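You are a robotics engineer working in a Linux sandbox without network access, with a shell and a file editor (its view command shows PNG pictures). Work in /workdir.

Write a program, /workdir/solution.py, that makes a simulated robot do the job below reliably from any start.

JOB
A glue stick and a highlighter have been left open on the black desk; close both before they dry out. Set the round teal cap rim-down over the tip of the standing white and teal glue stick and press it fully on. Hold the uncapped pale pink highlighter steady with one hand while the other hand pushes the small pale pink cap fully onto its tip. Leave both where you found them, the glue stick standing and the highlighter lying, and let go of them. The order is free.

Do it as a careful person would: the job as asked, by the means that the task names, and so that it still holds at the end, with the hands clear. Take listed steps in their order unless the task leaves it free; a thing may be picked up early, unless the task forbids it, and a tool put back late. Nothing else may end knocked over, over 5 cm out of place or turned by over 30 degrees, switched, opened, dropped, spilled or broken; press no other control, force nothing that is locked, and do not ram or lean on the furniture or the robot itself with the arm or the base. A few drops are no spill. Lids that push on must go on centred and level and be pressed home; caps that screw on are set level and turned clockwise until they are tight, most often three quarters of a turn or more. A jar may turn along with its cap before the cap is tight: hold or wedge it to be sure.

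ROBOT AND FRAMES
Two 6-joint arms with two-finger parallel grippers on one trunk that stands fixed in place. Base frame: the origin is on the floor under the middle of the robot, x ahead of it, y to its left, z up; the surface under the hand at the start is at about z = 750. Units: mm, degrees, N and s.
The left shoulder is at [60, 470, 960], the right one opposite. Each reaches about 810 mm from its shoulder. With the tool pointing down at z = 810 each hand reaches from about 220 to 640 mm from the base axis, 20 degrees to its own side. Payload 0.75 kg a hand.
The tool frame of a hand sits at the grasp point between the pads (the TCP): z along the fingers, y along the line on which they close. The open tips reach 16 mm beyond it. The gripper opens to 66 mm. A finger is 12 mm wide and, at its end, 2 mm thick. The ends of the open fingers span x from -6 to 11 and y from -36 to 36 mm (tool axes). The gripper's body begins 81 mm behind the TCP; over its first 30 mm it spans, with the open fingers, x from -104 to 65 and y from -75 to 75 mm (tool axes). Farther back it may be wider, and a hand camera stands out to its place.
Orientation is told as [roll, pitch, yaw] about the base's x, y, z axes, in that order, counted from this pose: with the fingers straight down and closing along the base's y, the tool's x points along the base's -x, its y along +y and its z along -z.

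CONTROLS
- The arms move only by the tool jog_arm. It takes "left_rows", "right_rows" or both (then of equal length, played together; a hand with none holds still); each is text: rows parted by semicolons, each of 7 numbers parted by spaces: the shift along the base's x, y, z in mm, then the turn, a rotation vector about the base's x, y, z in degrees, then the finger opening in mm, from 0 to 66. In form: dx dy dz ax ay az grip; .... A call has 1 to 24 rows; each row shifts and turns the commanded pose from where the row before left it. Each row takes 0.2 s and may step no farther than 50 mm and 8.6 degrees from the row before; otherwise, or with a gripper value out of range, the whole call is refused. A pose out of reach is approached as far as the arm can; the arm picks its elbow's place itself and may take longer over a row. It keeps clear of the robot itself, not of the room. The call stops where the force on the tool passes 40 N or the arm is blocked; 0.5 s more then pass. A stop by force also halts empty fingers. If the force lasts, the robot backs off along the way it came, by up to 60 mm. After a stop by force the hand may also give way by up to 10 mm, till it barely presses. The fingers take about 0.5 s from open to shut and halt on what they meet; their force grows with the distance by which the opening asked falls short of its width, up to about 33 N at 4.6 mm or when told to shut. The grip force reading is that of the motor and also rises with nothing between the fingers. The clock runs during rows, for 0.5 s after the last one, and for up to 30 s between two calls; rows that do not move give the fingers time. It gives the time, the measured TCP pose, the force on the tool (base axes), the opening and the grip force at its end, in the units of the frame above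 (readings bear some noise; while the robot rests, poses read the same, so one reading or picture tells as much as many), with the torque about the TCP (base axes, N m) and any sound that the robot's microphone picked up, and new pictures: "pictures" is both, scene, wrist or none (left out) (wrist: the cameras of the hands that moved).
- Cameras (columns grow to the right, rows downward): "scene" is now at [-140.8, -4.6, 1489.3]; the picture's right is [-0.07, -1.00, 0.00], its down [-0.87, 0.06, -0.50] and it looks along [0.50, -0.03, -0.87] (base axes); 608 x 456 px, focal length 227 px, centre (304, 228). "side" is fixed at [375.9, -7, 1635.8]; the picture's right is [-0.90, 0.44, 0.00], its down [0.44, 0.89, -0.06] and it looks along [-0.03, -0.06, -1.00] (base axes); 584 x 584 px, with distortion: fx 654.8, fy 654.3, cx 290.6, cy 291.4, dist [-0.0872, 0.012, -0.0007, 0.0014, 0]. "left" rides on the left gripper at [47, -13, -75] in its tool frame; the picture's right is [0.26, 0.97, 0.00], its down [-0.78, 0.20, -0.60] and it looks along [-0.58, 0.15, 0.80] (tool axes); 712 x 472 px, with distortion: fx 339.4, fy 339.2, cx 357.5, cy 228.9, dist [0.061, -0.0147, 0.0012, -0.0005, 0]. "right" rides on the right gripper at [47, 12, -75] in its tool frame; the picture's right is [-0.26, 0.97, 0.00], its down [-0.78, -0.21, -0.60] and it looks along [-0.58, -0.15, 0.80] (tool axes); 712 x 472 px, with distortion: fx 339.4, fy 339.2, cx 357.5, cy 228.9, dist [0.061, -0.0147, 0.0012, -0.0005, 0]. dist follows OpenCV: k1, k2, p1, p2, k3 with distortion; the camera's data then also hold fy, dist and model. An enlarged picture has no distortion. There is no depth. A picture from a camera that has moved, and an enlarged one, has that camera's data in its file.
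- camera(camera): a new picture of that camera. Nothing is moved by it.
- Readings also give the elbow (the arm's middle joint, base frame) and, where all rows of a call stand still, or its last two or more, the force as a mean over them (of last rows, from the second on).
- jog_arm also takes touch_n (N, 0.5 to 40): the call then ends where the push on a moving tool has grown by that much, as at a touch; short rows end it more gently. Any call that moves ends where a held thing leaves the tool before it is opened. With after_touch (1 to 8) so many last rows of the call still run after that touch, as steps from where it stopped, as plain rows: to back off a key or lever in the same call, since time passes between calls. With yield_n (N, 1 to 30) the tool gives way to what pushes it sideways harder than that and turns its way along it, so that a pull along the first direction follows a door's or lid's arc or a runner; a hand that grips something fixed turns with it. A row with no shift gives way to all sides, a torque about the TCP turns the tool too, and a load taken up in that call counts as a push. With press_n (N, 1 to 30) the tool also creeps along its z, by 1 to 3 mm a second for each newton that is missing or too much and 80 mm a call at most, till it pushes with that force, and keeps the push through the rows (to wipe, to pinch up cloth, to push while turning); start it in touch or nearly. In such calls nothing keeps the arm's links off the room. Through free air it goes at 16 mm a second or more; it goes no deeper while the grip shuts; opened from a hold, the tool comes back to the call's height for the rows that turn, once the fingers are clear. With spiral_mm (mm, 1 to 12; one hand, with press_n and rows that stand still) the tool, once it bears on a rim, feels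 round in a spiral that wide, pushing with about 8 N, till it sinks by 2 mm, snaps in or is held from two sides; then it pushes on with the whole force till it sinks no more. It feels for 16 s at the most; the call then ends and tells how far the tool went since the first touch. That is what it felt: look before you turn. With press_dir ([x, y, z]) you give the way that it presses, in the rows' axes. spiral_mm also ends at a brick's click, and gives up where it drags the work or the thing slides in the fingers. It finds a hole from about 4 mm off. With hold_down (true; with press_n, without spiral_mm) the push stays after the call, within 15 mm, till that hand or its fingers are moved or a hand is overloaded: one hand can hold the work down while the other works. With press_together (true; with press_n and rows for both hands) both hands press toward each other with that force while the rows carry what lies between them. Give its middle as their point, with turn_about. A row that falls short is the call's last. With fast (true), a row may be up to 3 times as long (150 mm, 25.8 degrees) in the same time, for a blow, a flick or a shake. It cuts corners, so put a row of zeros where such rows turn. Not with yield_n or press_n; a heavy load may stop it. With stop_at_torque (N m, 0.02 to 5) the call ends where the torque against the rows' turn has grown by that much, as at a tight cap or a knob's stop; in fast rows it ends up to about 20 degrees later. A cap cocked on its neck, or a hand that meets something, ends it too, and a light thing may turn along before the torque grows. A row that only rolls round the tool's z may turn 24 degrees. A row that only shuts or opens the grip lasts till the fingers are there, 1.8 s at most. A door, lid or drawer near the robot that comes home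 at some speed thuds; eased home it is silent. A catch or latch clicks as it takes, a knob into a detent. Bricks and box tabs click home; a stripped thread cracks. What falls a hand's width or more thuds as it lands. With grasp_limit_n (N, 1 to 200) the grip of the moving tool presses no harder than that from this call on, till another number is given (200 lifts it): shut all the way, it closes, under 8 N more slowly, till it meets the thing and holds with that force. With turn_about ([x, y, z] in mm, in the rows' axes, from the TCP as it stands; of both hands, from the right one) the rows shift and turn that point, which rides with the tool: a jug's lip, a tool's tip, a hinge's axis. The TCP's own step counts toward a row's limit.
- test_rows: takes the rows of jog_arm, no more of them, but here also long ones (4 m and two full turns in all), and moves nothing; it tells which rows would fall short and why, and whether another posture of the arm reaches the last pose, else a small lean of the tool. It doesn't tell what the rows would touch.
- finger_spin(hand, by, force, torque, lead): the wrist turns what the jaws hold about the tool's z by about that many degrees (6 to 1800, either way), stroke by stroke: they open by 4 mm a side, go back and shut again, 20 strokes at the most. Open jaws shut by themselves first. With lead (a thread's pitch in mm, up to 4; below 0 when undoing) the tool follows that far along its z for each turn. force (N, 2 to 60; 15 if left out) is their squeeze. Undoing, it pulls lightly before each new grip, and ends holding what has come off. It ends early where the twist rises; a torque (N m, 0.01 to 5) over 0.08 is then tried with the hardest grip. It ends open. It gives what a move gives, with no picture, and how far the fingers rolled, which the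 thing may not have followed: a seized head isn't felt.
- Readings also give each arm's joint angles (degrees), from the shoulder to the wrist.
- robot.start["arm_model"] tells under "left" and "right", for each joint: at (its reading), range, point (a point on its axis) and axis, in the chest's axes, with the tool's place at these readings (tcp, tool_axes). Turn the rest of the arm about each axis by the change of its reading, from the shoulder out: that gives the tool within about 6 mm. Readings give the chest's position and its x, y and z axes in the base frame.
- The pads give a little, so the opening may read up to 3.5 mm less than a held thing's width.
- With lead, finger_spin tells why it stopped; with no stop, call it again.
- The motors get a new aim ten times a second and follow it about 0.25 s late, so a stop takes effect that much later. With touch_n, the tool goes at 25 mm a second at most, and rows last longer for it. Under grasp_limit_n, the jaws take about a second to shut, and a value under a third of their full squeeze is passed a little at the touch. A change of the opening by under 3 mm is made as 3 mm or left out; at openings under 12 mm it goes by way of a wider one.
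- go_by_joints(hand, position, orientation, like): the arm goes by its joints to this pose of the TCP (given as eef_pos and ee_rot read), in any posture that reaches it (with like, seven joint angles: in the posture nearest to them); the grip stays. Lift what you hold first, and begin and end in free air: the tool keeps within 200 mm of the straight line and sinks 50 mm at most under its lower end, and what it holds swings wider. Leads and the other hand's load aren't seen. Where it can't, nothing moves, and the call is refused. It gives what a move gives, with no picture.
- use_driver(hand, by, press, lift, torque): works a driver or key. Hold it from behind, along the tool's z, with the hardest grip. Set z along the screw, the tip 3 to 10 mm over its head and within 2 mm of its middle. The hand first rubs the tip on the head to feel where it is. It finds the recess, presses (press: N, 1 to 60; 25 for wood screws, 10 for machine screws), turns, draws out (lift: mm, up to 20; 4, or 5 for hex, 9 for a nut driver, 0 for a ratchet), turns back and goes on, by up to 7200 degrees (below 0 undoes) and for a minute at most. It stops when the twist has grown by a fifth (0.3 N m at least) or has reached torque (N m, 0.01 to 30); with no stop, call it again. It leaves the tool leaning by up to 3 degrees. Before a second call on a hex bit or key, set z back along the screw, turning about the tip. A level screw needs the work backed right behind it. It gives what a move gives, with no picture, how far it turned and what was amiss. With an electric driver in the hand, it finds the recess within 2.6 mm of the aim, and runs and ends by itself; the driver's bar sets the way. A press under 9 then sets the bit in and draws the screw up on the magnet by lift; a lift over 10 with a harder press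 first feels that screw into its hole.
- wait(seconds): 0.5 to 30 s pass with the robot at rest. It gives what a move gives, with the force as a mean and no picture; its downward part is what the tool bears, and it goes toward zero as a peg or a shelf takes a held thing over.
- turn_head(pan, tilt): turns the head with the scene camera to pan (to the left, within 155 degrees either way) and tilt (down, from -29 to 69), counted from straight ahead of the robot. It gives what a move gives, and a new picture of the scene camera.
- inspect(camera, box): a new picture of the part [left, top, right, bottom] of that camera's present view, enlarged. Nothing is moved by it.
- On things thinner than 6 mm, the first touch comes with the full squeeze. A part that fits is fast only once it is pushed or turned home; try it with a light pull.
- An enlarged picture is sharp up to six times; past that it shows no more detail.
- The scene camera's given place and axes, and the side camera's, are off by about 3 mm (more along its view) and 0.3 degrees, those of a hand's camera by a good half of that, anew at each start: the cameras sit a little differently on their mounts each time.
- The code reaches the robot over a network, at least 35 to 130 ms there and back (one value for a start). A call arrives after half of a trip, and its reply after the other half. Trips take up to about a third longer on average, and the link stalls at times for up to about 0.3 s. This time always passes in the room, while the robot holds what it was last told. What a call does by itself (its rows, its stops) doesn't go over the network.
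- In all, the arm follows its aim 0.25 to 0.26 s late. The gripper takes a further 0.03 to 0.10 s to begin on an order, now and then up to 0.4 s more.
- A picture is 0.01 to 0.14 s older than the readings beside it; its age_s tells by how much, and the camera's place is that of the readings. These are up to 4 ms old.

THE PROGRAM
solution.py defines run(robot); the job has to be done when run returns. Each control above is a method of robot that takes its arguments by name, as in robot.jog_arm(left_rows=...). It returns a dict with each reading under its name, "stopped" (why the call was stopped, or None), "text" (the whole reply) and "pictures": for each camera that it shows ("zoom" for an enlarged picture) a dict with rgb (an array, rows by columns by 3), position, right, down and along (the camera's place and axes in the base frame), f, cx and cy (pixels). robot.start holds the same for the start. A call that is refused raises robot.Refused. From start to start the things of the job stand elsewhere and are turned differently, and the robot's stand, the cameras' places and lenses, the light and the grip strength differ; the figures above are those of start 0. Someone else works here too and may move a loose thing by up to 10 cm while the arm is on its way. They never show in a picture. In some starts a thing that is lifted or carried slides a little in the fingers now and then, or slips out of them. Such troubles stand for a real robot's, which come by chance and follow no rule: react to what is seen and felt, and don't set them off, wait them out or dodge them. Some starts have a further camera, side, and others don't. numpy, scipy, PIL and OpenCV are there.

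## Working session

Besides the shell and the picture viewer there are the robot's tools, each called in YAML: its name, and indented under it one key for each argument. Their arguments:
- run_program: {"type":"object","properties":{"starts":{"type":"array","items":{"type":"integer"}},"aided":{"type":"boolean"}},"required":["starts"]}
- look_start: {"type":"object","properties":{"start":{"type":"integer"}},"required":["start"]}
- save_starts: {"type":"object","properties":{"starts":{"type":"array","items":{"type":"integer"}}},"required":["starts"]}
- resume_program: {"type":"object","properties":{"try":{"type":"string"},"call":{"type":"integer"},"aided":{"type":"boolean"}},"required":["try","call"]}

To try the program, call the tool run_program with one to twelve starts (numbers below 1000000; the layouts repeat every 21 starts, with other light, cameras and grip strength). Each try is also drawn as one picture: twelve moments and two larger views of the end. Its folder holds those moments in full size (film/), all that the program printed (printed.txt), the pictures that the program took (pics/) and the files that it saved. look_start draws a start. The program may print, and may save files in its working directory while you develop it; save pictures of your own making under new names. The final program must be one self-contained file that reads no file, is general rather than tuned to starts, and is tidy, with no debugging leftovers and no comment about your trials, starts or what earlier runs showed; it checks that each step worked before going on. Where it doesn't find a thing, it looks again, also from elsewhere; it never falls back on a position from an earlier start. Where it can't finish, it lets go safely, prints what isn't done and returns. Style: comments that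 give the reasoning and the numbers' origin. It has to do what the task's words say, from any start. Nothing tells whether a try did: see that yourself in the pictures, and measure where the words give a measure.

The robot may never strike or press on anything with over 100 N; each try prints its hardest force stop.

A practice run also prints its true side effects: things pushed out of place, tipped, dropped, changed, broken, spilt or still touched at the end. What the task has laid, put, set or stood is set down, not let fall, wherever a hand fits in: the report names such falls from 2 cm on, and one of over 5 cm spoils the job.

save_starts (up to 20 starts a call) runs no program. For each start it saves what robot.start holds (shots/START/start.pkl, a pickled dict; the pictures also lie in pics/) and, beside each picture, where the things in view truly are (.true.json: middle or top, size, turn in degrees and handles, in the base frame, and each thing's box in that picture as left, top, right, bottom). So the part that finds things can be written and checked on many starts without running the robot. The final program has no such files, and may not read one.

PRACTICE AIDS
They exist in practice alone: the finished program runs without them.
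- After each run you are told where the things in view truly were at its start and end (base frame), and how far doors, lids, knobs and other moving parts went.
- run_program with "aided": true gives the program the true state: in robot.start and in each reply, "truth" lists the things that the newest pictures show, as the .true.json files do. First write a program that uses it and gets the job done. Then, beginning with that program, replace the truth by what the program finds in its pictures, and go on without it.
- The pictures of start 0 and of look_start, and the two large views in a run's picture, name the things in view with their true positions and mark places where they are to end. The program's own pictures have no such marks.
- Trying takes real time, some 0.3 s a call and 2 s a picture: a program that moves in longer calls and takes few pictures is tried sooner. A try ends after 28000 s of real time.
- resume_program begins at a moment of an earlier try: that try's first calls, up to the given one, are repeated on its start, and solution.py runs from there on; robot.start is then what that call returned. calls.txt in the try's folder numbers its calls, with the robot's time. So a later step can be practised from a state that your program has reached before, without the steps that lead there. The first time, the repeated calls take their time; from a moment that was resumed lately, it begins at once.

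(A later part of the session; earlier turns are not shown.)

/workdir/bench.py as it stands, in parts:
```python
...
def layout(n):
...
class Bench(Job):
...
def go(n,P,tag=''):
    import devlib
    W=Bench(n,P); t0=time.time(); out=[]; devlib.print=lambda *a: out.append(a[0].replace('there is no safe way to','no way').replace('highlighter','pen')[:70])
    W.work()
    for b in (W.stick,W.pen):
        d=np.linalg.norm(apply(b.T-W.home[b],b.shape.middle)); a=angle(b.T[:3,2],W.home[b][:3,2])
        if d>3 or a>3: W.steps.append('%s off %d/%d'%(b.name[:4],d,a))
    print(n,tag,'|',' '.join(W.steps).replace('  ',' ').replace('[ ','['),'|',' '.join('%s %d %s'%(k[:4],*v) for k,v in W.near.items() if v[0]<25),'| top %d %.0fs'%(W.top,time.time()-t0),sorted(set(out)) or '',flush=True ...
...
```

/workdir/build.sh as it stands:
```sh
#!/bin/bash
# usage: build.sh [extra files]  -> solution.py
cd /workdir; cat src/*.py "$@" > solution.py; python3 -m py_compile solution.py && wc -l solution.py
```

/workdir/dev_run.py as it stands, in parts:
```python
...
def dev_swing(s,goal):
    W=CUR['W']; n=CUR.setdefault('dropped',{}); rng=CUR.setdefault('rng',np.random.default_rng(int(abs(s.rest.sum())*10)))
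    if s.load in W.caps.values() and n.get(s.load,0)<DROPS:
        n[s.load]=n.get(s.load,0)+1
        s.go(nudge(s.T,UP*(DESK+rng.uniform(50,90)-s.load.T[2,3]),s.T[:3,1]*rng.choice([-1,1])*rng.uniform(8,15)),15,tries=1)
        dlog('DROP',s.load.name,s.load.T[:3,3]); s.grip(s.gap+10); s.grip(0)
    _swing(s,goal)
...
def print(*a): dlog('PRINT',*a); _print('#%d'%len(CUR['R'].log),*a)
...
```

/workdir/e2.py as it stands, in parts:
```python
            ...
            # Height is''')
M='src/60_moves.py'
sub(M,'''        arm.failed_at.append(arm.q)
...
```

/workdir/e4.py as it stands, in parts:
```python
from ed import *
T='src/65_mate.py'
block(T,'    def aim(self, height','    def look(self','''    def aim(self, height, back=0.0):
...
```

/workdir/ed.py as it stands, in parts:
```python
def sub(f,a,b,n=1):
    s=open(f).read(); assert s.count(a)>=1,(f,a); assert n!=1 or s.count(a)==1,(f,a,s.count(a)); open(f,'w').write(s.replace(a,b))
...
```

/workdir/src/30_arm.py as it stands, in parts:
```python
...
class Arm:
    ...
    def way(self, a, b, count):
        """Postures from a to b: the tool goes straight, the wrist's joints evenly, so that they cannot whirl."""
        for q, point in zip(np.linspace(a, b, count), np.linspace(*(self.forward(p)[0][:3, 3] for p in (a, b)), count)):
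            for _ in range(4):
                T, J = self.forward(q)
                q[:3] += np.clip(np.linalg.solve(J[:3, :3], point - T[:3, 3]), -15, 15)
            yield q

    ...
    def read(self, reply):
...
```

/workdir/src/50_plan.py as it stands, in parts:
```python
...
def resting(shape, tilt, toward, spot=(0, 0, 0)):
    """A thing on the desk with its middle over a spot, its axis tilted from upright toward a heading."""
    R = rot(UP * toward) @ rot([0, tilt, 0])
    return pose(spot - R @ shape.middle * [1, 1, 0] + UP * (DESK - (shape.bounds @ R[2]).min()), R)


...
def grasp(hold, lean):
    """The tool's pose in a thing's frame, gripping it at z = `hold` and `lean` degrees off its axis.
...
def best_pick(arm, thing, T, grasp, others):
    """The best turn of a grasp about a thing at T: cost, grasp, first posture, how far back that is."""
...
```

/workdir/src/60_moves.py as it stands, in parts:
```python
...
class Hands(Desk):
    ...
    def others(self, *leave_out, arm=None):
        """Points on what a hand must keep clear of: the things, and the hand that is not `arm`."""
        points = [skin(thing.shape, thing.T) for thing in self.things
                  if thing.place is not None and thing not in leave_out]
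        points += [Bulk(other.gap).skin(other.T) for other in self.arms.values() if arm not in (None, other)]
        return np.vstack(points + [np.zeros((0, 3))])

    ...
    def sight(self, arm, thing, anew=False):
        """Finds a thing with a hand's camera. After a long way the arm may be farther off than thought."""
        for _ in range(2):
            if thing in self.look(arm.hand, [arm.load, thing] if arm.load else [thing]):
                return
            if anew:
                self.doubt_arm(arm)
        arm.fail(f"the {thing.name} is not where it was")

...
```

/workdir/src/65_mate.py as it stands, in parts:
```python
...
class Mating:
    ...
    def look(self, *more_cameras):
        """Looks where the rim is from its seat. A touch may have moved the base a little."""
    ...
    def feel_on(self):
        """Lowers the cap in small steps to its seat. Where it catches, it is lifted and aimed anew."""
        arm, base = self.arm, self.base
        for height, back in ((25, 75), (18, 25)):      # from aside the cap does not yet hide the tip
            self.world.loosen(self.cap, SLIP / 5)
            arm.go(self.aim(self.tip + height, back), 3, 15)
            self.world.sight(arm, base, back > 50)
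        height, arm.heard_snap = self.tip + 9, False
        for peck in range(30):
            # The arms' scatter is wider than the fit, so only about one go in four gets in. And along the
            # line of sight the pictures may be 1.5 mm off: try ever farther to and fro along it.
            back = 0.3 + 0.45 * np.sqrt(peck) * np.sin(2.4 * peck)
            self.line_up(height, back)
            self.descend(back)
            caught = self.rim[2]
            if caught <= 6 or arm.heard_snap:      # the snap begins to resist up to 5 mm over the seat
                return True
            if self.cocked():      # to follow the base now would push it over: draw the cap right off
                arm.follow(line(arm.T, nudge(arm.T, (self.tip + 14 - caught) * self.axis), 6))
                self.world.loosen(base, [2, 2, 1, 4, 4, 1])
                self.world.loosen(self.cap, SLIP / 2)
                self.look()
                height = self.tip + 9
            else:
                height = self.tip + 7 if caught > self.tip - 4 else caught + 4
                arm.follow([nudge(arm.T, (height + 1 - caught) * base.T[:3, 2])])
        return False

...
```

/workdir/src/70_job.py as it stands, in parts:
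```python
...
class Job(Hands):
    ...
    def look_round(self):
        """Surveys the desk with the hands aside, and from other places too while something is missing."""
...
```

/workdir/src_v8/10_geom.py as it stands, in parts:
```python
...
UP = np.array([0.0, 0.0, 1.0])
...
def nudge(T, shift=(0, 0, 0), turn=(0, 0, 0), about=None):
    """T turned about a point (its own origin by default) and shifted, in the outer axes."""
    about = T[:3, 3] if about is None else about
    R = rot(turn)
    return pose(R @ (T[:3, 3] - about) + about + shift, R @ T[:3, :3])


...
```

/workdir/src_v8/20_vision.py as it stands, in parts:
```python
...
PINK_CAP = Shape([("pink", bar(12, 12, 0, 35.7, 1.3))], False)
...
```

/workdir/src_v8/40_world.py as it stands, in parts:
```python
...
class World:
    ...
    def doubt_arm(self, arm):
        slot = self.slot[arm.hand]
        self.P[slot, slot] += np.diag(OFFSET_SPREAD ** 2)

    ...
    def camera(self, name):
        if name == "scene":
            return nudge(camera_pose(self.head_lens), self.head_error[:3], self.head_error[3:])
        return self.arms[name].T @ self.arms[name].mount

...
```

View /workdir/my/a81.png

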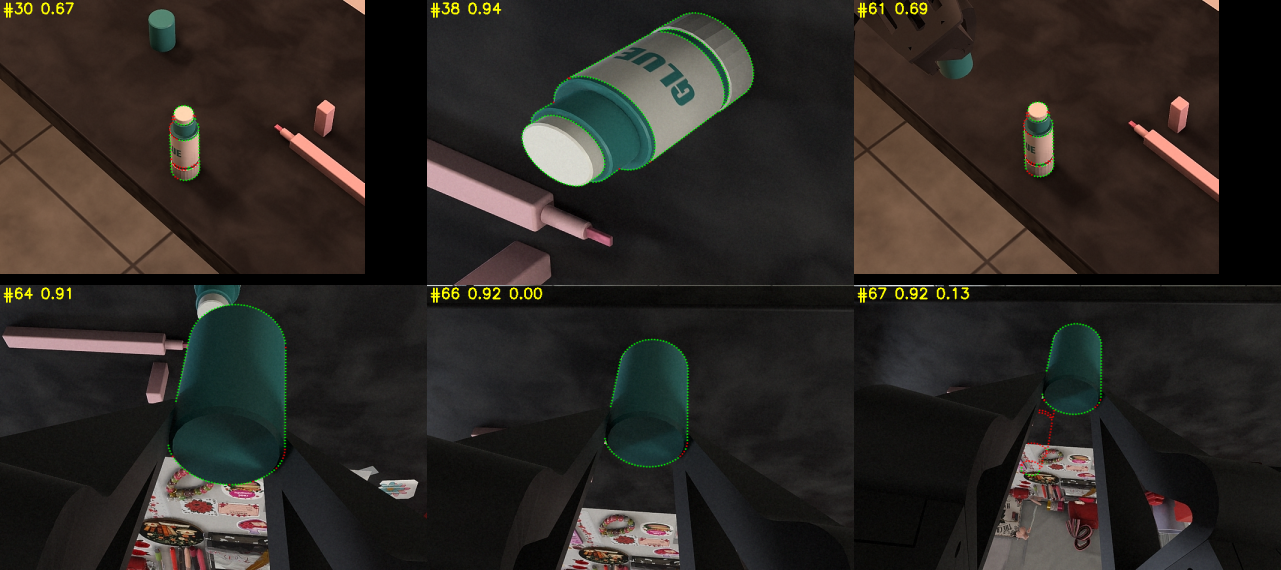

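View /workdir/my/a83.png

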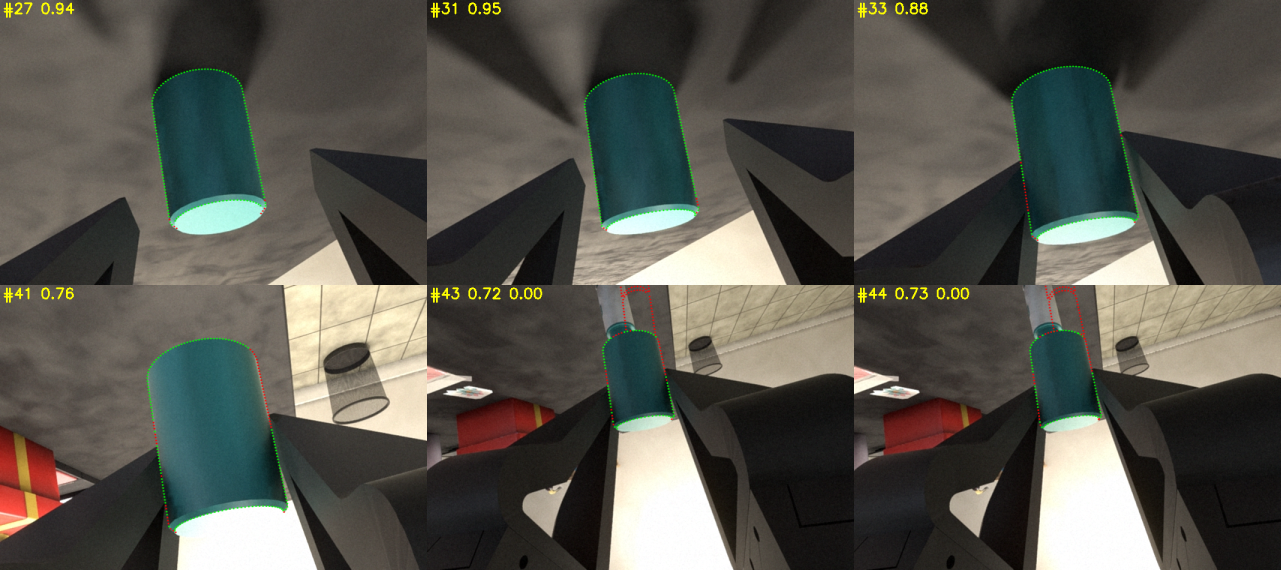

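```bash
cd /workdir; cat bias2.py; python3 bias2.py 040; cat pecks.py
```

```text
import re,glob,sys,numpy as np
np.set_printoptions(precision=2,suppress=True,linewidth=200)
def nums(s): return [float(v) for v in re.findall(r'-?\d+\.?\d*(?:e-?\d+)?',s)]
G={}
for d in sorted(sum((glob.glob(f'runs/{p}_start*') for p in sys.argv[1:]),[])):
    try: L=open(d+'/dev.txt').read().split('\n')
    except: continue
    on=False
    for l in L:
        if '> cap_on' in l: on='glue' in l; hand=l.split()[3][0]; seq=[]; M=None; continue
        if on and ' go ' in l and 'rim' in l:
            r=np.array(nums(l.split('rim')[1])[:3]); p=nums(l.split(' go ')[1])
            if M is None and np.linalg.norm(r[:2])>12: f=-r[:2]/np.linalg.norm(r[:2]); M=np.array([f,[-f[1],f[0]]])*[[1],[1 if hand=='l' else -1]]
            last=(r,p[5],p[11])
        if on and 'RIM' in l and l.split()[1]==hand and M is not None:
            v=nums(l.split('RIM')[1]); seq.append(np.r_[M@v[:2],v[2],M@last[0][:2],last[0][2]-last[1],last[2]])
        if on and ('> press' in l or 'PRINT' in l):
            on=False
            if not seq: continue
            S=np.array(seq); z=S[:,2]; k=0
            for i in range(1,len(S)):
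                step=abs(S[i,5]-(z[i-1]-4))<0.35
                if z[i]>20.7: k=0; G.setdefault('free step' if step else 'free align',[]).append(S[i])
                elif z[i]>17.7 and z[i-1]>17.7:
                    k+=1; res='in' if z[i+1:].max(initial=0)<17.7 else 'stuck'
                    if step: G.setdefault(f'band {min(k,3)} {res}',[]).append(S[i])
                elif z[i-1]>17.7 and z[i]<17.7: G.setdefault('entered after %d'%min(k,2),[]).append(S[i])
for n,X in sorted(G.items()): X=np.array(X); print('%-18s'%n,len(X),'seen',X.mean(0)[:3],'sd',X.std(0)[:2],'pred',X.mean(0)[3:5],X.std(0)[3:5],'Fz %.1f'%X[:,6].mean())
band 1 in          2 seen [-0.43  0.21 19.95] sd [0.71 0.06] pred [-0.41  0.58] [0.62 0.22] Fz 4.9
band 1 stuck       19 seen [-0.17 -0.18 20.04] sd [1.12 1.06] pred [ 0.01 -0.28] [1.05 1.1 ] Fz 5.2
band 2 stuck       16 seen [-0.25 -0.38 19.97] sd [0.8  0.63] pred [-0.18 -0.67] [0.83 0.8 ] Fz 7.3
entered after 0    4 seen [-1.01  0.35 16.75] sd [0.53 0.24] pred [-1.03  0.37] [0.59 0.34] Fz 4.2
entered after 1    2 seen [-0.9  -0.24 16.55] sd [0.77 0.61] pred [-1.16 -0.57] [0.97 0.78] Fz 6.1
free align         38 seen [-0.43 -0.13 27.61] sd [1.36 1.03] pred [-0.44  0.01] [1.35 0.95] Fz -1.8
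free step          48 seen [-0.06 -0.28 24.69] sd [1.09 1.12] pred [-0.07 -0.26] [1.08 1.14] Fz 3.1
import re,glob,sys,numpy as np
LO=float(__import__("os").environ.get("LO",11))
def nums(s): return [float(v) for v in re.findall(r'-?\d+\.?\d*(?:e-?\d+)?',s)]
for pat in sys.argv[2:]:
  for d in sorted(glob.glob(f'runs/{pat}_start*')):
    try: L=open(d+'/dev.txt').read().split('\n')
    except: continue
    on=False
    for l in L:
        if '> cap_on' in l: on=sys.argv[1] in l; hand=l.split()[3][0]; seq=[]; n0=int(l[1:].split()[0]); Fz=0; continue
        if on and ' go ' in l and ' F ' in l:
            Fz=nums(l.split(' F ')[1])[2]
        if on and 'RIM' in l and l.split()[1]==hand:
            v=nums(l.split('RIM')[1]); seq.append((v[:3],v[3:5],Fz))
        if on and ('> press' in l or 'PRINT' in l):
            on=False
            tip=20.2 if 'glue' in sys.argv[1] else 22
            z=np.array([s[0][2] for s in seq]); ups=int(((z[1:]-z[:-1]>2)&(z[:-1]<tip+2)).sum())
            print(d[5:],hand,'calls',int(l[1:].split()[0])-n0,'lifts',ups,'OK' if 'press' in l else 'FAIL',' '.join('(%.1f %.1f %.1f)'%tuple(s[0]) for s in seq if LO<s[0][2]<tip+3)[:900])
```

```bash
cd /workdir; cat > first.py <<'EOF'
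# share and doubt at the first hand-camera looks at the base in each cap_on
import sys,glob,re
for d in sorted(sum([glob.glob('runs/%s*'%a) for a in sys.argv[1:]],[])):
    L=open(d+'/dev.txt').read().split('\n'); out=[]
    for i,l in enumerate(L):
        m=re.match(r'#\d+ > cap_on (\w+) (.*)',l)
        if m:
            h,b=m.group(1)[0],m.group(2); got=[]
            for k in L[i+1:]:
                if 'PRINT' in k or len(got)==3: break
                mm=re.match(r'#(\d+)\s+%s %s\s+(ok|NO) ([\d.]+) n\d+ \[(.*?)\]'%(h,b),k)
                if mm: got.append('%s%s/%.0f'%('' if mm.group(2)=='ok' else '!',mm.group(3),sum(float(v)**2 for v in mm.group(4).split())**.5))
            out.append(b[:4]+' '+' '.join(got))
    print(d[5:],' | '.join(out))
EOF
python3 first.py 036 037 040
```

```text
036_start63 glue 0.95/6 0.95/1 0.90/0 | high 0.87/4 0.94/8 0.93/2
036_start64 glue 0.96/2 0.96/1 0.95/1 | high 0.86/8 0.84/7 0.94/2
036_start65 glue 0.94/1 0.95/1 0.88/1 | high 0.86/7 0.89/8 0.91/3
036_start66 glue 0.78/3 0.91/1 0.88/1 | high 0.89/8 0.91/8 0.95/3
036_start67 glue 0.90/3 0.97/1 0.93/0 | high 0.88/8 0.93/2 0.94/2
036_start68 glue 0.97/2 0.96/0 0.95/0 | high 0.86/3 0.98/6 0.95/2
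036_start69 glue 0.91/3 0.91/1 0.96/1 | high 0.77/28 0.77/28 0.92/12
036_start70 glue 0.99/4 0.95/3 0.96/0 | high 0.97/4 0.99/2 0.95/1
036_start71 glue 0.95/2 0.97/1 0.92/1 | high 0.90/4 0.92/2 0.95/1
036_start72 glue 0.93/11 0.96/3 0.91/1 | high 0.93/6 0.95/3 0.92/2
036_start73 glue 0.78/3 0.93/2 0.97/1 | high 0.89/6 0.97/6 0.96/3
036_start78 glue 0.96/1 0.93/2 0.86/1 | high 0.89/9 0.95/7 0.91/3
037_start55 glue 0.91/3 0.94/2 0.89/0 | high 0.85/7 0.90/11 0.86/1
037_start57 glue 0.97/4 0.92/1 0.92/0 | high 0.90/4 0.96/11 0.91/4
037_start59 glue 0.96/3 0.92/1 0.95/0 | high 0.91/10 0.78/8 0.89/6
037_start61 glue 0.93/5 0.90/1 0.87/1 | high 0.91/5 0.98/5 0.97/1
037_start62 glue 0.73/5 0.91/3 0.87/1 | high 0.94/5 0.95/5 0.95/1
037_start70 glue 0.93/4 0.94/2 0.94/1 | high 0.96/5 0.98/5 0.94/2
040_start72 glue 0.94/10 0.94/3 0.89/1 | high 0.95/5 0.94/4 0.92/1
040_start79 glue 0.96/5 0.96/1 0.96/1 | high 0.92/5 0.97/12 0.95/3
040_start80 glue 0.95/4 0.91/1 0.95/0 | high 0.78/9 0.94/9 0.90/1
040_start81 glue !0.00/0 !0.13/77 | glue 0.99/3 0.97/1 0.96/1 | high 0.86/5 0.95/13 0.96/4
040_start82 glue 0.96/6 0.95/1 0.86/1 | high 0.90/9 0.92/6 0.92/2
040_start83 glue !0.00/3 !0.00/0 | glue 0.94/32 0.92/2 0.89/1 | high 0.90/10 0.98/5 0.93/2
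040_start84 glue 0.93/13 0.95/4 0.88/2 | high 0.67/23 0.89/18 0.91/5
040_start85 glue 0.84/6 0.90/2 0.94/1 | high 0.89/8 0.96/12 0.92/4
```

```bash
cd /workdir; cat > lat.py <<'EOF'
# rim offsets (forward, sideways) at the tip, with the true offsets where the truth lists them
import re,glob,sys,numpy as np
np.set_printoptions(precision=1,suppress=True,linewidth=200)
def nums(s): return [float(v) for v in re.findall(r'-?\d+\.?\d*(?:e-?\d+)?',s)]
d='runs/'+sys.argv[1]; L=open(d+'/dev.txt').read().split('\n'); on=False; err={}
for l in L:
    if '> cap_on' in l: on='glue' in l; hand=l.split()[3][0]; M=None; continue
    if on and ' go ' in l and 'rim' in l:
        r=np.array(nums(l.split('rim')[1])[:3]); F=nums(l.split(' F ')[1])[:3]
        if M is None and np.linalg.norm(r[:2])>12: f=-r[:2]/np.linalg.norm(r[:2]); M=np.array([f,[-f[1],f[0]]])
    if on and 'err' in l and ('teal cap' in l or 'glue stick' in l): err['teal' in l]=(np.array(nums(l.split('err')[1])[:3]),l.split()[5 if 0 else 5],l.split('tilt')[1])
    if on and 'RIM' in l and l.split()[1]==hand and M is not None:
        v=nums(l.split('RIM')[1])
        if v[2]<21.5: print(l.split()[0],M@v[:2],v[2],'tilt',M@v[3:5],'Fz',F[2],'world err diff',err[True][0]-err[False][0],err[True][1:],err[False][1:])
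    if on and ('> press' in l or 'PRINT' in l): on=False
EOF
python3 lat.py 040_start82; grep -n "swung" runs/040_start82/dev.txt | head -5
```

```text
#67 [ 0.3 -0.5] 20.4 tilt [-0.1  0.2] Fz 5.4 world err diff [-1.6 -1.6  0.8] ('0.72', ' 1') ('0.90', ' 0')
#69 [ 0.3 -0.6] 20.2 tilt [-0.4  0.5] Fz 7.0 world err diff [-0.8 -0.6  0.3] ('0.73', ' 0') ('0.91', ' 0')
#77 [ 0.4 -2.8] 21.4 tilt [-0.1  0.6] Fz 4.9 world err diff [-1.  -0.4  0.8] ('0.72', ' 1') ('0.87', ' 0')
#79 [ 0.6 -2.7] 20.0 tilt [-0.5  0.2] Fz 7.9 world err diff [0.1 0.4 0.3] ('0.74', ' 0') ('0.89', ' 0')
#92 [0.1 0.5] 20.1 tilt [0.2 0.1] Fz 4.9 world err diff [-0.9 -0.6  0.4] ('0.71', ' 1') ('0.90', ' 0')
#94 [-0.  -0.1] 20.3 tilt [-0.4  0.4] Fz 6.9 world err diff [-0.3 -0.4  0.7] ('0.73', ' 0') ('0.91', ' 1')
#105 [-2.2 -0.2] 20.3 tilt [ 0.3 -0.2] Fz 4.4 world err diff [ 0.1 -0.5  0.6] ('0.70', ' 1') ('0.90', ' 0')
#107 [-1.5 -0.8] 19.9 tilt [-0.8  0.4] Fz 7.9 world err diff [-0.5 -0.6 -0.8] ('0.70', ' 0') ('0.92', ' 1')
#119 [0.1 0.6] 20.2 tilt [-0.1  0. ] Fz 4.1 world err diff [ 0.1 -0.2  0.4] ('0.72', ' 1') ('0.90', ' 0')
#121 [-0.3 -0. ] 20.2 tilt [-0.3  0.6] Fz 7.1 world err diff [-0.4 -0.2  0.4] ('0.71', ' 0') ('0.89', ' 1')
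#131 [0.5 0.7] 20.0 tilt [-0.2 -0.3] Fz 4.1 world err diff [-0.7 -0.1  0.3] ('0.72', ' 1') ('0.90', ' 0')
#133 [-0.1 -0.3] 20.3 tilt [-0.2  0.2] Fz 8.9 world err diff [-1.3 -0.5  0.3] ('0.72', ' 1') ('0.88', ' 1')
#151 [-1.4 -0.4] 20.1 tilt [-0.2  0.1] Fz 5.9 world err diff [ 0.  -0.9  0.7] ('0.70', ' 1') ('0.89', ' 0')
#153 [-1.5 -0.7] 20.1 tilt [-0.5  0.1] Fz 8.5 world err diff [-0.4 -1.   0.3] ('0.70', ' 0') ('0.90', ' 0')
#163 [ 0.7 -1.1] 21.2 tilt [-0.1 -0.1] Fz 4.0 world err diff [ 0.  -0.7  0.6] ('0.72', ' 1') ('0.90', ' 0')
#165 [ 2.2 -2.2] 19.9 tilt [-0.6  0.3] Fz 9.8 world err diff [-0.2 -0.7 -0.6] ('0.74', ' 0') ('0.89', ' 1')
#173 [-1.1  1.3] 21.4 tilt [ 0.2 -0.2] Fz 1.1 world err diff [-0.4 -0.6  0.1] ('0.71', ' 1') ('0.90', ' 0')
#175 [-0.8 -0.4] 20.1 tilt [-0.4  0.3] Fz 4.9 world err diff [-0.7 -0.8  0.7] ('0.71', ' 1') ('0.89', ' 1')
#177 [-1.  -1.6] 20.1 tilt [-0.7  1.1] Fz 6.5 world err diff [ 0.5 -1.3  0.4] ('0.74', ' 0') ('0.89', ' 3')
#186 [-1.1 -0.8] 21.1 tilt [0. 0.] Fz -0.2 world err diff [-0.8 -0.1  0.2] ('0.70', ' 1') ('0.90', ' 0')
#188 [-0.1 -1.2] 20.7 tilt [-0.1  0.5] Fz 3.5 world err diff [-1.  -0.3 -0.1] ('0.72', ' 1') ('0.91', ' 0')
#190 [ 0.  -0.8] 20.0 tilt [-0.1  0.4] Fz 6.5 world err diff [-0.8 -0.8  0.2] ('0.72', ' 1') ('0.91', ' 0')
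#203 [ 1.1 -0.9] 20.2 tilt [-0.2  0.5] Fz 6.2 world err diff [-0.5 -0.6  0.5] ('0.72', ' 1') ('0.90', ' 0')
#205 [ 1.  -1.1] 20.3 tilt [-0.5  0.7] Fz 8.7 world err diff [-1.1 -0.3  0.6] ('0.69', ' 1') ('0.90', ' 1')
#215 [-1.3  1.6] 20.1 tilt [-0.4  0.1] Fz 6.1 world err diff [-0.3  0.1 -0.4] ('0.70', ' 1') ('0.90', ' 1')
#225 [0.5 0.6] 20.2 tilt [-0.2  0.1] Fz 5.0 world err diff [-0.7 -0.3  0.4] ('0.71', ' 1') ('0.90', ' 0')
#227 [0.6 0.5] 20.1 tilt [-0.6  0. ] Fz 7.4 world err diff [-0.7 -0.6  0.4] ('0.71', ' 0') ('0.91', ' 0')
#235 [0.5 1.2] 20.2 tilt [0.  0.2] Fz 3.6 world err diff [-0.7 -0.8  0.5] ('0.73', ' 1') ('0.91', ' 0')
#237 [0.5 0.9] 20.1 tilt [-0.3  0.7] Fz 5.5 world err diff [-0.7 -0.1  0.5] ('0.70', ' 1') ('0.91', ' 0')
#245 [-0.9 -0.9] 20.2 tilt [-0.3  0.2] Fz 5.5 world err diff [-0.6 -0.1  0.7] ('0.73', ' 0') ('0.92', ' 0')
#247 [-1.1 -1.1] 20.2 tilt [-1.  -0.1] Fz 10.5 world err diff [-0.8 -0.4  0.4] ('0.69', ' 0') ('0.91', ' 0')
#259 [0.8 2.1] 20.8 tilt [ 0.1 -0.3] Fz 2.4 world err diff [-0.4  0.4  0. ] ('0.70', ' 1') ('0.90', ' 0')
#261 [1.4 0.7] 20.1 tilt [-0.2  0.4] Fz 5.3 world err diff [ 0.4 -1.  -0.6] ('0.69', ' 1') ('0.91', ' 1')
#263 [0.9 0. ] 20.4 tilt [-0.4  0.7] Fz 7.0 world err diff [-1.3 -0.4 -0.5] ('0.72', ' 0') ('0.91', ' 2')
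#279 [-1.5  0.4] 17.4 tilt [ 0.3 -0.1] Fz 3.1 world err diff [-1.4  0.2  0.7] ('0.70', ' 1') ('0.91', ' 0')
#281 [-1.9 -0.6] 13.5 tilt [0.2 0.3] Fz 5.0 world err diff [-1.  -0.2  0.8] ('0.69', ' 1') ('0.92', ' 1')
#283 [-0.5 -0.3] 7.7 tilt [-0.1 -0.1] Fz 2.8 world err diff [-0.2 -0.5  0.3] ('0.70', ' 0') ('0.96', ' 0')
#285 [-0.1 -0.1] 2.6 tilt [-0.1  0.1] Fz 5.6 world err diff [-1.  0.  0.] ('0.68', ' 1') ('0.97', ' 0')
2:#2   l swung [299.8 328.4 993.9] q [ 30.6 -19.  122.8   0.   68.1   0.6] off [0. 0. 0. 0. 0. 0.] t 2.5
4:#4   r swung [ 300.3 -328.5  994.4] q [ 30.4 -19.1 122.8   0.2  68.    0.3] off [0. 0. 0. 0. 0. 0.] t 5.0
16:#15   l swung [518.3 118.3 846.8] q [ 25.9  42.5  75.6  46.8  53.  -90.5] off [0. 0. 0. 0. 0. 0.] t 22.3
42:#41   l swung [374.9  40.5 939.6] q [ 67.7  33.3  74.1 -41.1  71.3  95.9] off [ 0.4 -0.1  0.2 -2.8  1.3 -0.1] t 43.4
501:#298   l swung [ 302.9  324.9 1014.7] q [ 29.5 -20.6 120.    4.3  69.2  -0.1] off [ 0.8  0.2  0.1 -3.5  0.7  0.2] t 235.7
```

```bash
cd /workdir; head -20 devlib.py; diff src_v8/50_plan.py src/50_plan.py; cat > t40.py <<'EOF'
import sys; sys.argv=['x']
from bench import *
n=0; P=layout(n)
for h in (0,45,90,135,180,225,270,315):
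    P['pink cap']=resting(PINK_CAP,90,h,np.array([420,-20,0.]))
    W=Bench(n,dict(P)); W.look_round(); cap=W.pink_cap; others=W.others(cap)
    print(h,[(a.hand[0],l,round(min(best_pick(a,cap,cap.T,grasp(24,l),others)[0],99),1)) for a in W.arms.values() for l in (33,41,50,60,75,90,-60,120,-120)])
EOF
OMP_NUM_THREADS=1 python3 t40.py; echo; SRC=src_v8 OMP_NUM_THREADS=1 python3 t40.py; grep -h "PRINT\|DROP\|> pick\|> move" runs/038_start*/dev.txt | cut -c1-100 | head -90
```

```text
import glob,pickle,sys,time
for _f in sorted(glob.glob('/workdir/%s/*.py'%__import__('os').environ.get('SRC','src'))): exec(compile(open(_f).read(),_f,'exec'))
from showlog import load
from mont import mont
np.set_printoptions(precision=2,suppress=True,linewidth=170)
SH={'glue stick':STICK,'glue stick cap':TEAL_CAP,'highlighter':PEN,'highlighter cap':PINK_CAP}
def true_pose(t):
    c=np.array(t['centre'])
    if t['name']=='highlighter':
        R=rot([0,0,t['yaw']+90])@rot([0,90,0]); return pose(c+R[:,2]*53.5,R)
    return pose([c[0],c[1],750],rot([0,0,t['yaw']]))
def draw(view,shape,C,solids=(),im=None,col=(0,255,255)):
    im=np.ascontiguousarray(view.rgb[...,::-1]).astype(np.uint8) if im is None else im
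    try:
        l=Outline(view,shape,C,solids,5)
        at,iv,ok=find_edges(view,l,C,3)
    except Exception: return im
    for u,a,o in zip(view.pixels(apply(C,l.points)),at,ok):
        cv2.circle(im,tuple(int(v) for v in u*16),12,(0,255,0) if o and np.linalg.norm(u-a)<1.2 else (0,0,255),-1,cv2.LINE_AA,4)
    return im
111a112
>     tips = box((-6, 11), np.array([-1, 1]) * (thing.opening / 2 + 3), (16,))      # as the gripper's data give them
113,115c114,116
<         steep = -(T @ G)[2, 2]
<         short = DESK + 2 - apply(T @ G, np.vstack(fingers(thing.opening)))[:, 2].min()
<         if steep > 0.55 and short < 8 * steep:      # the fingers may stay a little short, to clear the desk
---
>         askew, steep = -(T @ G)[2, 1:3]
>         short = DESK + 2 - apply(T @ G, tips)[:, 2].min()
>         if steep > 0.55 and short < 9.5 * steep:      # the fingers may stay a little short, to clear the desk
118a120
>             cost += (8 * askew) ** 2      # askew, one finger stays well above the other
0 [('l', 33, 99), ('l', 41, 99), ('l', 50, 99), ('l', 60, 99), ('l', 75, 99), ('l', 90, 99), ('l', -60, 99), ('l', 120, 99), ('l', -120, 99), ('r', 33, 99), ('r', 41, 99), ('r', 50, 99), ('r', 60, 99), ('r', 75, 99), ('r', 90, np.float64(11.8)), ('r', -60, 99), ('r', 120, 99), ('r', -120, 99)]
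45 [('l', 33, 99), ('l', 41, 99), ('l', 50, 99), ('l', 60, 99), ('l', 75, 99), ('l', 90, 99), ('l', -60, 99), ('l', 120, 99), ('l', -120, 99), ('r', 33, 99), ('r', 41, 99), ('r', 50, 99), ('r', 60, 99), ('r', 75, 99), ('r', 90, np.float64(18.1)), ('r', -60, 99), ('r', 120, 99), ('r', -120, 99)]
90 [('l', 33, 99), ('l', 41, 99), ('l', 50, 99), ('l', 60, 99), ('l', 75, np.float64(2.0)), ('l', 90, 99), ('l', -60, 99), ('l', 120, 99), ('l', -120, 99), ('r', 33, 99), ('r', 41, 99), ('r', 50, 99), ('r', 60, 99), ('r', 75, 99), ('r', 90, np.float64(10.9)), ('r', -60, 99), ('r', 120, 99), ('r', -120, 99)]
135 [('l', 33, 99), ('l', 41, 99), ('l', 50, 99), ('l', 60, 99), ('l', 75, 99), ('l', 90, 99), ('l', -60, 99), ('l', 120, 99), ('l', -120, 99), ('r', 33, 99), ('r', 41, 99), ('r', 50, 99), ('r', 60, 99), ('r', 75, 99), ('r', 90, np.float64(8.1)), ('r', -60, 99), ('r', 120, 99), ('r', -120, 99)]
180 [('l', 33, 99), ('l', 41, 99), ('l', 50, 99), ('l', 60, 99), ('l', 75, np.float64(6.9)), ('l', 90, 99), ('l', -60, 99), ('l', 120, 99), ('l', -120, 99), ('r', 33, 99), ('r', 41, 99), ('r', 50, 99), ('r', 60, 99), ('r', 75, np.float64(4.0)), ('r', 90, np.float64(8.5)), ('r', -60, 99), ('r', 120, 99), ('r', -120, 99)]
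225 [('l', 33, 99), ('l', 41, 99), ('l', 50, 99), ('l', 60, 99), ('l', 75, 99), ('l', 90, 99), ('l', -60, 99), ('l', 120, 99), ('l', -120, 99), ('r', 33, 99), ('r', 41, 99), ('r', 50, 99), ('r', 60, 99), ('r', 75, 99), ('r', 90, 99), ('r', -60, 99), ('r', 120, 99), ('r', -120, 99)]
270 [('l', 33, 99), ('l', 41, 99), ('l', 50, 99), ('l', 60, 99), ('l', 75, 99), ('l', 90, 99), ('l', -60, 99), ('l', 120, 99), ('l', -120, 99), ('r', 33, 99), ('r', 41, 99), ('r', 50, 99), ('r', 60, 99), ('r', 75, 99), ('r', 90, np.float64(10.9)), ('r', -60, 99), ('r', 120, 99), ('r', -120, 99)]
315 [('l', 33, 99), ('l', 41, 99), ('l', 50, 99), ('l', 60, 99), ('l', 75, 99), ('l', 90, 99), ('l', -60, 99), ('l', 120, 99), ('l', -120, 99), ('r', 33, 99), ('r', 41, 99), ('r', 50, 99), ('r', 60, 99), ('r', 75, np.float64(13.9)), ('r', 90, np.float64(12.2)), ('r', -60, 99), ('r', 120, 99), ('r', -120, 99)]

0 [('l', 33, 99), ('l', 41, 99), ('l', 50, 99), ('l', 60, 99), ('l', 75, 99), ('l', 90, 99), ('l', -60, 99), ('l', 120, 99), ('l', -120, 99), ('r', 33, 99), ('r', 41, 99), ('r', 50, 99), ('r', 60, 99), ('r', 75, 99), ('r', 90, np.float64(11.8)), ('r', -60, 99), ('r', 120, 99), ('r', -120, 99)]
45 [('l', 33, 99), ('l', 41, 99), ('l', 50, 99), ('l', 60, 99), ('l', 75, 99), ('l', 90, 99), ('l', -60, 99), ('l', 120, 99), ('l', -120, 99), ('r', 33, 99), ('r', 41, 99), ('r', 50, 99), ('r', 60, 99), ('r', 75, 99), ('r', 90, np.float64(18.1)), ('r', -60, 99), ('r', 120, 99), ('r', -120, 99)]
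90 [('l', 33, 99), ('l', 41, 99), ('l', 50, 99), ('l', 60, 99), ('l', 75, np.float64(2.0)), ('l', 90, 99), ('l', -60, 99), ('l', 120, 99), ('l', -120, 99), ('r', 33, 99), ('r', 41, 99), ('r', 50, 99), ('r', 60, 99), ('r', 75, 99), ('r', 90, np.float64(10.9)), ('r', -60, 99), ('r', 120, 99), ('r', -120, 99)]
135 [('l', 33, 99), ('l', 41, 99), ('l', 50, 99), ('l', 60, 99), ('l', 75, 99), ('l', 90, 99), ('l', -60, 99), ('l', 120, 99), ('l', -120, 99), ('r', 33, 99), ('r', 41, 99), ('r', 50, 99), ('r', 60, 99), ('r', 75, 99), ('r', 90, np.float64(8.1)), ('r', -60, 99), ('r', 120, 99), ('r', -120, 99)]
180 [('l', 33, 99), ('l', 41, 99), ('l', 50, 99), ('l', 60, 99), ('l', 75, np.float64(7.2)), ('l', 90, 99), ('l', -60, 99), ('l', 120, 99), ('l', -120, 99), ('r', 33, 99), ('r', 41, 99), ('r', 50, 99), ('r', 60, 99), ('r', 75, np.float64(4.2)), ('r', 90, np.float64(8.5)), ('r', -60, 99), ('r', 120, 99), ('r', -120, 99)]
225 [('l', 33, 99), ('l', 41, 99), ('l', 50, 99), ('l', 60, 99), ('l', 75, 99), ('l', 90, 99), ('l', -60, 99), ('l', 120, 99), ('l', -120, 99), ('r', 33, 99), ('r', 41, 99), ('r', 50, 99), ('r', 60, 99), ('r', 75, 99), ('r', 90, 99), ('r', -60, 99), ('r', 120, 99), ('r', -120, 99)]
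270 [('l', 33, 99), ('l', 41, 99), ('l', 50, 99), ('l', 60, 99), ('l', 75, 99), ('l', 90, 99), ('l', -60, 99), ('l', 120, 99), ('l', -120, 99), ('r', 33, 99), ('r', 41, 99), ('r', 50, 99), ('r', 60, 99), ('r', 75, 99), ('r', 90, np.float64(10.9)), ('r', -60, 99), ('r', 120, 99), ('r', -120, 99)]
315 [('l', 33, 99), ('l', 41, 99), ('l', 50, 99), ('l', 60, 99), ('l', 75, 99), ('l', 90, 99), ('l', -60, 99), ('l', 120, 99), ('l', -120, 99), ('r', 33, 99), ('r', 41, 99), ('r', 50, 99), ('r', 60, 99), ('r', 75, np.float64(15.0)), ('r', 90, np.float64(12.2)), ('r', -60, 99), ('r', 120, 99), ('r', -120, 99)]
#11 > pick left teal cap
#34 DROP teal cap [518.2  37.9 838.9]
#36 PRINT Beginning anew: the teal cap slipped out of the left hand.
#51 > pick left teal cap
#147 > pick left pink cap
#169 DROP pink cap [ 423.6 -118.4  832.7]
#171 PRINT Beginning anew: the pink cap slipped out of the left hand.
#180 > pick left pink cap
#202 > pick right highlighter
#11 > pick right teal cap
#36 DROP teal cap [525.  53. 823.]
#38 PRINT Beginning anew: the teal cap slipped out of the right hand.
#54 > move left teal cap
#54 > pick left teal cap
#117 > pick right teal cap
#199 > pick left pink cap
#218 DROP pink cap [ 415.7 -100.7  833.8]
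#220 PRINT Beginning anew: the pink cap slipped out of the left hand.
#305 PRINT Beginning anew: the pink cap is nowhere to be seen.
#387 PRINT Beginning anew: the pink cap is nowhere to be seen.
#467 PRINT Beginning anew: the pink cap is nowhere to be seen.
#549 PRINT Beginning anew: the pink cap is nowhere to be seen.
#630 PRINT Beginning anew: the pink cap is nowhere to be seen.
#710 PRINT Beginning anew: the pink cap is nowhere to be seen.
#790 PRINT Beginning anew: the pink cap is nowhere to be seen.
#872 PRINT Beginning anew: the pink cap is nowhere to be seen.
#952 PRINT Beginning anew: the pink cap is nowhere to be seen.
#1032 PRINT Beginning anew: the pink cap is nowhere to be seen.
#1112 PRINT Beginning anew: the pink cap is nowhere to be seen.
#1192 PRINT Not done: the highlighter is not closed.
#11 > pick left teal cap
#35 DROP teal cap [429.3  70.7 837. ]
#37 PRINT Beginning anew: the teal cap slipped out of the left hand.
#51 > move left teal cap
#51 > pick left teal cap
#112 > pick left teal cap
#178 > pick left pink cap
#207 DROP pink cap [319.4 -76.  828.4]
#209 PRINT Beginning anew: the pink cap slipped out of the left hand.
#221 PRINT Beginning anew: there is no safe way to take the pink cap.
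#230 PRINT Beginning anew: there is no safe way to take the pink cap.
#239 PRINT Beginning anew: there is no safe way to take the pink cap.
#248 PRINT Beginning anew: there is no safe way to take the pink cap.
#257 PRINT Beginning anew: there is no safe way to take the pink cap.
#266 PRINT Beginning anew: there is no safe way to take the pink cap.
#275 PRINT Beginning anew: there is no safe way to take the pink cap.
#284 PRINT Beginning anew: there is no safe way to take the pink cap.
#293 PRINT Beginning anew: there is no safe way to take the pink cap.
#302 PRINT Beginning anew: there is no safe way to take the pink cap.
#311 PRINT Beginning anew: there is no safe way to take the pink cap.
#320 PRINT Not done: the highlighter is not closed.
#11 > pick left teal cap
#33 DROP teal cap [483.4  77.1 805.1]
#35 PRINT Beginning anew: the teal cap slipped out of the left hand.
#51 > pick left teal cap
#438 PRINT Beginning anew: the teal cap does not go onto the glue stick.
#475 > pick left teal cap
#571 > pick left pink cap
#590 DROP pink cap [373.8 -76.2 830.1]
#592 PRINT Beginning anew: the pink cap slipped out of the left hand.
#602 > pick left pink cap
#630 > pick right highlighter
```

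```bash
cd /workdir; cp -r src src_v9; cat > e5.py <<'EOF'
from ed import *
sub('src/50_plan.py','''        if steep > 0.55 and short < 9.5 * steep:      # the fingers may stay a little short, to clear the desk
''','''        # To clear the desk the fingers may stay short: on flat faces, till their tips just reach the middle.
        if steep > 0.55 and short < (9.5 if thing.shape.is_round else 12) * steep:
''')
sub('src/50_plan.py','''            cost += (8 * askew) ** 2      # askew, one finger stays well above the other
''','''            cost += (8 * askew) ** 2 + 2 * max(0, short / steep - 9.5)      # askew or shallow, it holds less well
''')
sub('src/60_moves.py','''        """Finds a thing with a hand's camera. After a long way the arm may be farther off than thought."""
        for _ in range(2):
            if thing in self.look(arm.hand, [arm.load, thing] if arm.load else [thing]):
                return
            if anew:
                self.doubt_arm(arm)
''','''        """Finds a thing with a hand's camera; `anew` is for the first time after a long way."""
        for attempt in range(4 if anew else 2):
            if attempt > 1:      # what the hand holds may hide it, but not from higher up
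                arm.go(nudge(arm.T, 35 * UP), 10, tries=1)
            elif attempt and anew:      # the arm may be farther off than thought
                self.doubt_arm(arm)
            if thing in self.look(arm.hand, [arm.load, thing] if arm.load else [thing]):
                return
''')
sub('src/65_mate.py','''      # from aside the cap does not yet hide the tip''','''      # from aside at first, where an error touches nothing''')
EOF
python3 e5.py; awk 'length>120' src/*.py; cat benchall.sh; (OMP_NUM_THREADS=1 timeout 560 python3 bench.py pl 0 1 2 3 > b1.txt 2>&1 &); OMP_NUM_THREADS=1 timeout 560 python3 bench.py pl 5 7 9 12 > b2.txt 2>&1; sleep 5; cat b1.txt b2.txt
```

```text
#!/bin/bash
# usage: benchall.sh MODE [layouts]
cd /workdir; M=$1; shift; L=${@:-$(seq 0 20)}; A=(); B=(); i=0
for n in $L; do if (( i++ % 2 )); then A+=($n); else B+=($n); fi; done
OMP_NUM_THREADS=1 timeout 560 python3 bench.py $M ${A[@]} > b1.txt 2>&1 &
OMP_NUM_THREADS=1 timeout 560 python3 bench.py $M ${B[@]} > b2.txt 2>&1; wait; sort -n b1.txt b2.txt | sed -E "s/ (teal|pink) [0-9]+ let_go//g; s/ wait\[[0-9 -]*\]//g; s/Beginning anew: //g" | cut -c1-${W:-250}
0 [ 407 -156] h308 | r:pink@60 l:pink@33 wait[610 125 820] r:high@98 on[435 -50] e68 | pink 15 let_go high 13 lower | top 195 32s 
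1 [393 -86] h208 | r:pink@60 l:pink@41 wait[609 126 820] r:high@98 on[400 -50] e84 | high 11 pick glue 24 pick pink 15 let_go | top 196 33s 
2 [ 366 -148] h88 |  |  | top 0 79s ['Beginning anew: no way take the pink cap.', 'Not done: the pen is not closed.']
5 [391  -5] h272 |  |  | top 0 80s ['Beginning anew: no way take the pink cap.', 'Not done: the pen is not closed.']
7 [290 -93] h276 | l:pink@105 l:pink@60 wait[512 155 824] r:high@98 on[330 -50] e87 | high 6 travel pink 15 let_go | top 195 30s 
9 [417 -44] h304 | r:pink@60 l:pink@25 wait[611 125 820] r:high@98 on[470 20] e67 | glue 19 travel pink 15 let_go high 12 travel | top 235 32s 
12 [416 -75] h291 | r:pink@60 l:pink@33 wait[575 160 820] r:high@98 on[400 -15] e83 | pink 15 let_go | top 215 33s 
```

```bash
cd /workdir; cat b1.txt | tail -1; sed -e 's/^DROPS=0/DROPS=1/' -e 's/if s.load in W.caps.values() and/if s.load is W.pink_cap and/' -e 's/rng.uniform(8,15)/rng.uniform(22,30)/' dev_run.py > dev_droppink.py; diff dev_run.py dev_droppink.py; ./build.sh dev_droppink.py
```

```text
3 [ 376 -162] h42 | r:pink@90 r:pink@60 l:pink@33 wait[575 90 820] r:high@98 on[435 -50] e69 | glue 5 let_go high 4 lower pink 15 let_go | top 175 51s 
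72c72
< DROPS=0
---
> DROPS=1
80c80
<     if s.load in W.caps.values() and n.get(s.load,0)<DROPS:
---
>     if s.load is W.pink_cap and n.get(s.load,0)<DROPS:
82c82
<         s.go(nudge(s.T,UP*(DESK+rng.uniform(50,90)-s.load.T[2,3]),s.T[:3,1]*rng.choice([-1,1])*rng.uniform(8,15)),15,tries=1)
---
>         s.go(nudge(s.T,UP*(DESK+rng.uniform(50,90)-s.load.T[2,3]),s.T[:3,1]*rng.choice([-1,1])*rng.uniform(22,30)),15,tries=1)
1725 solution.py
```

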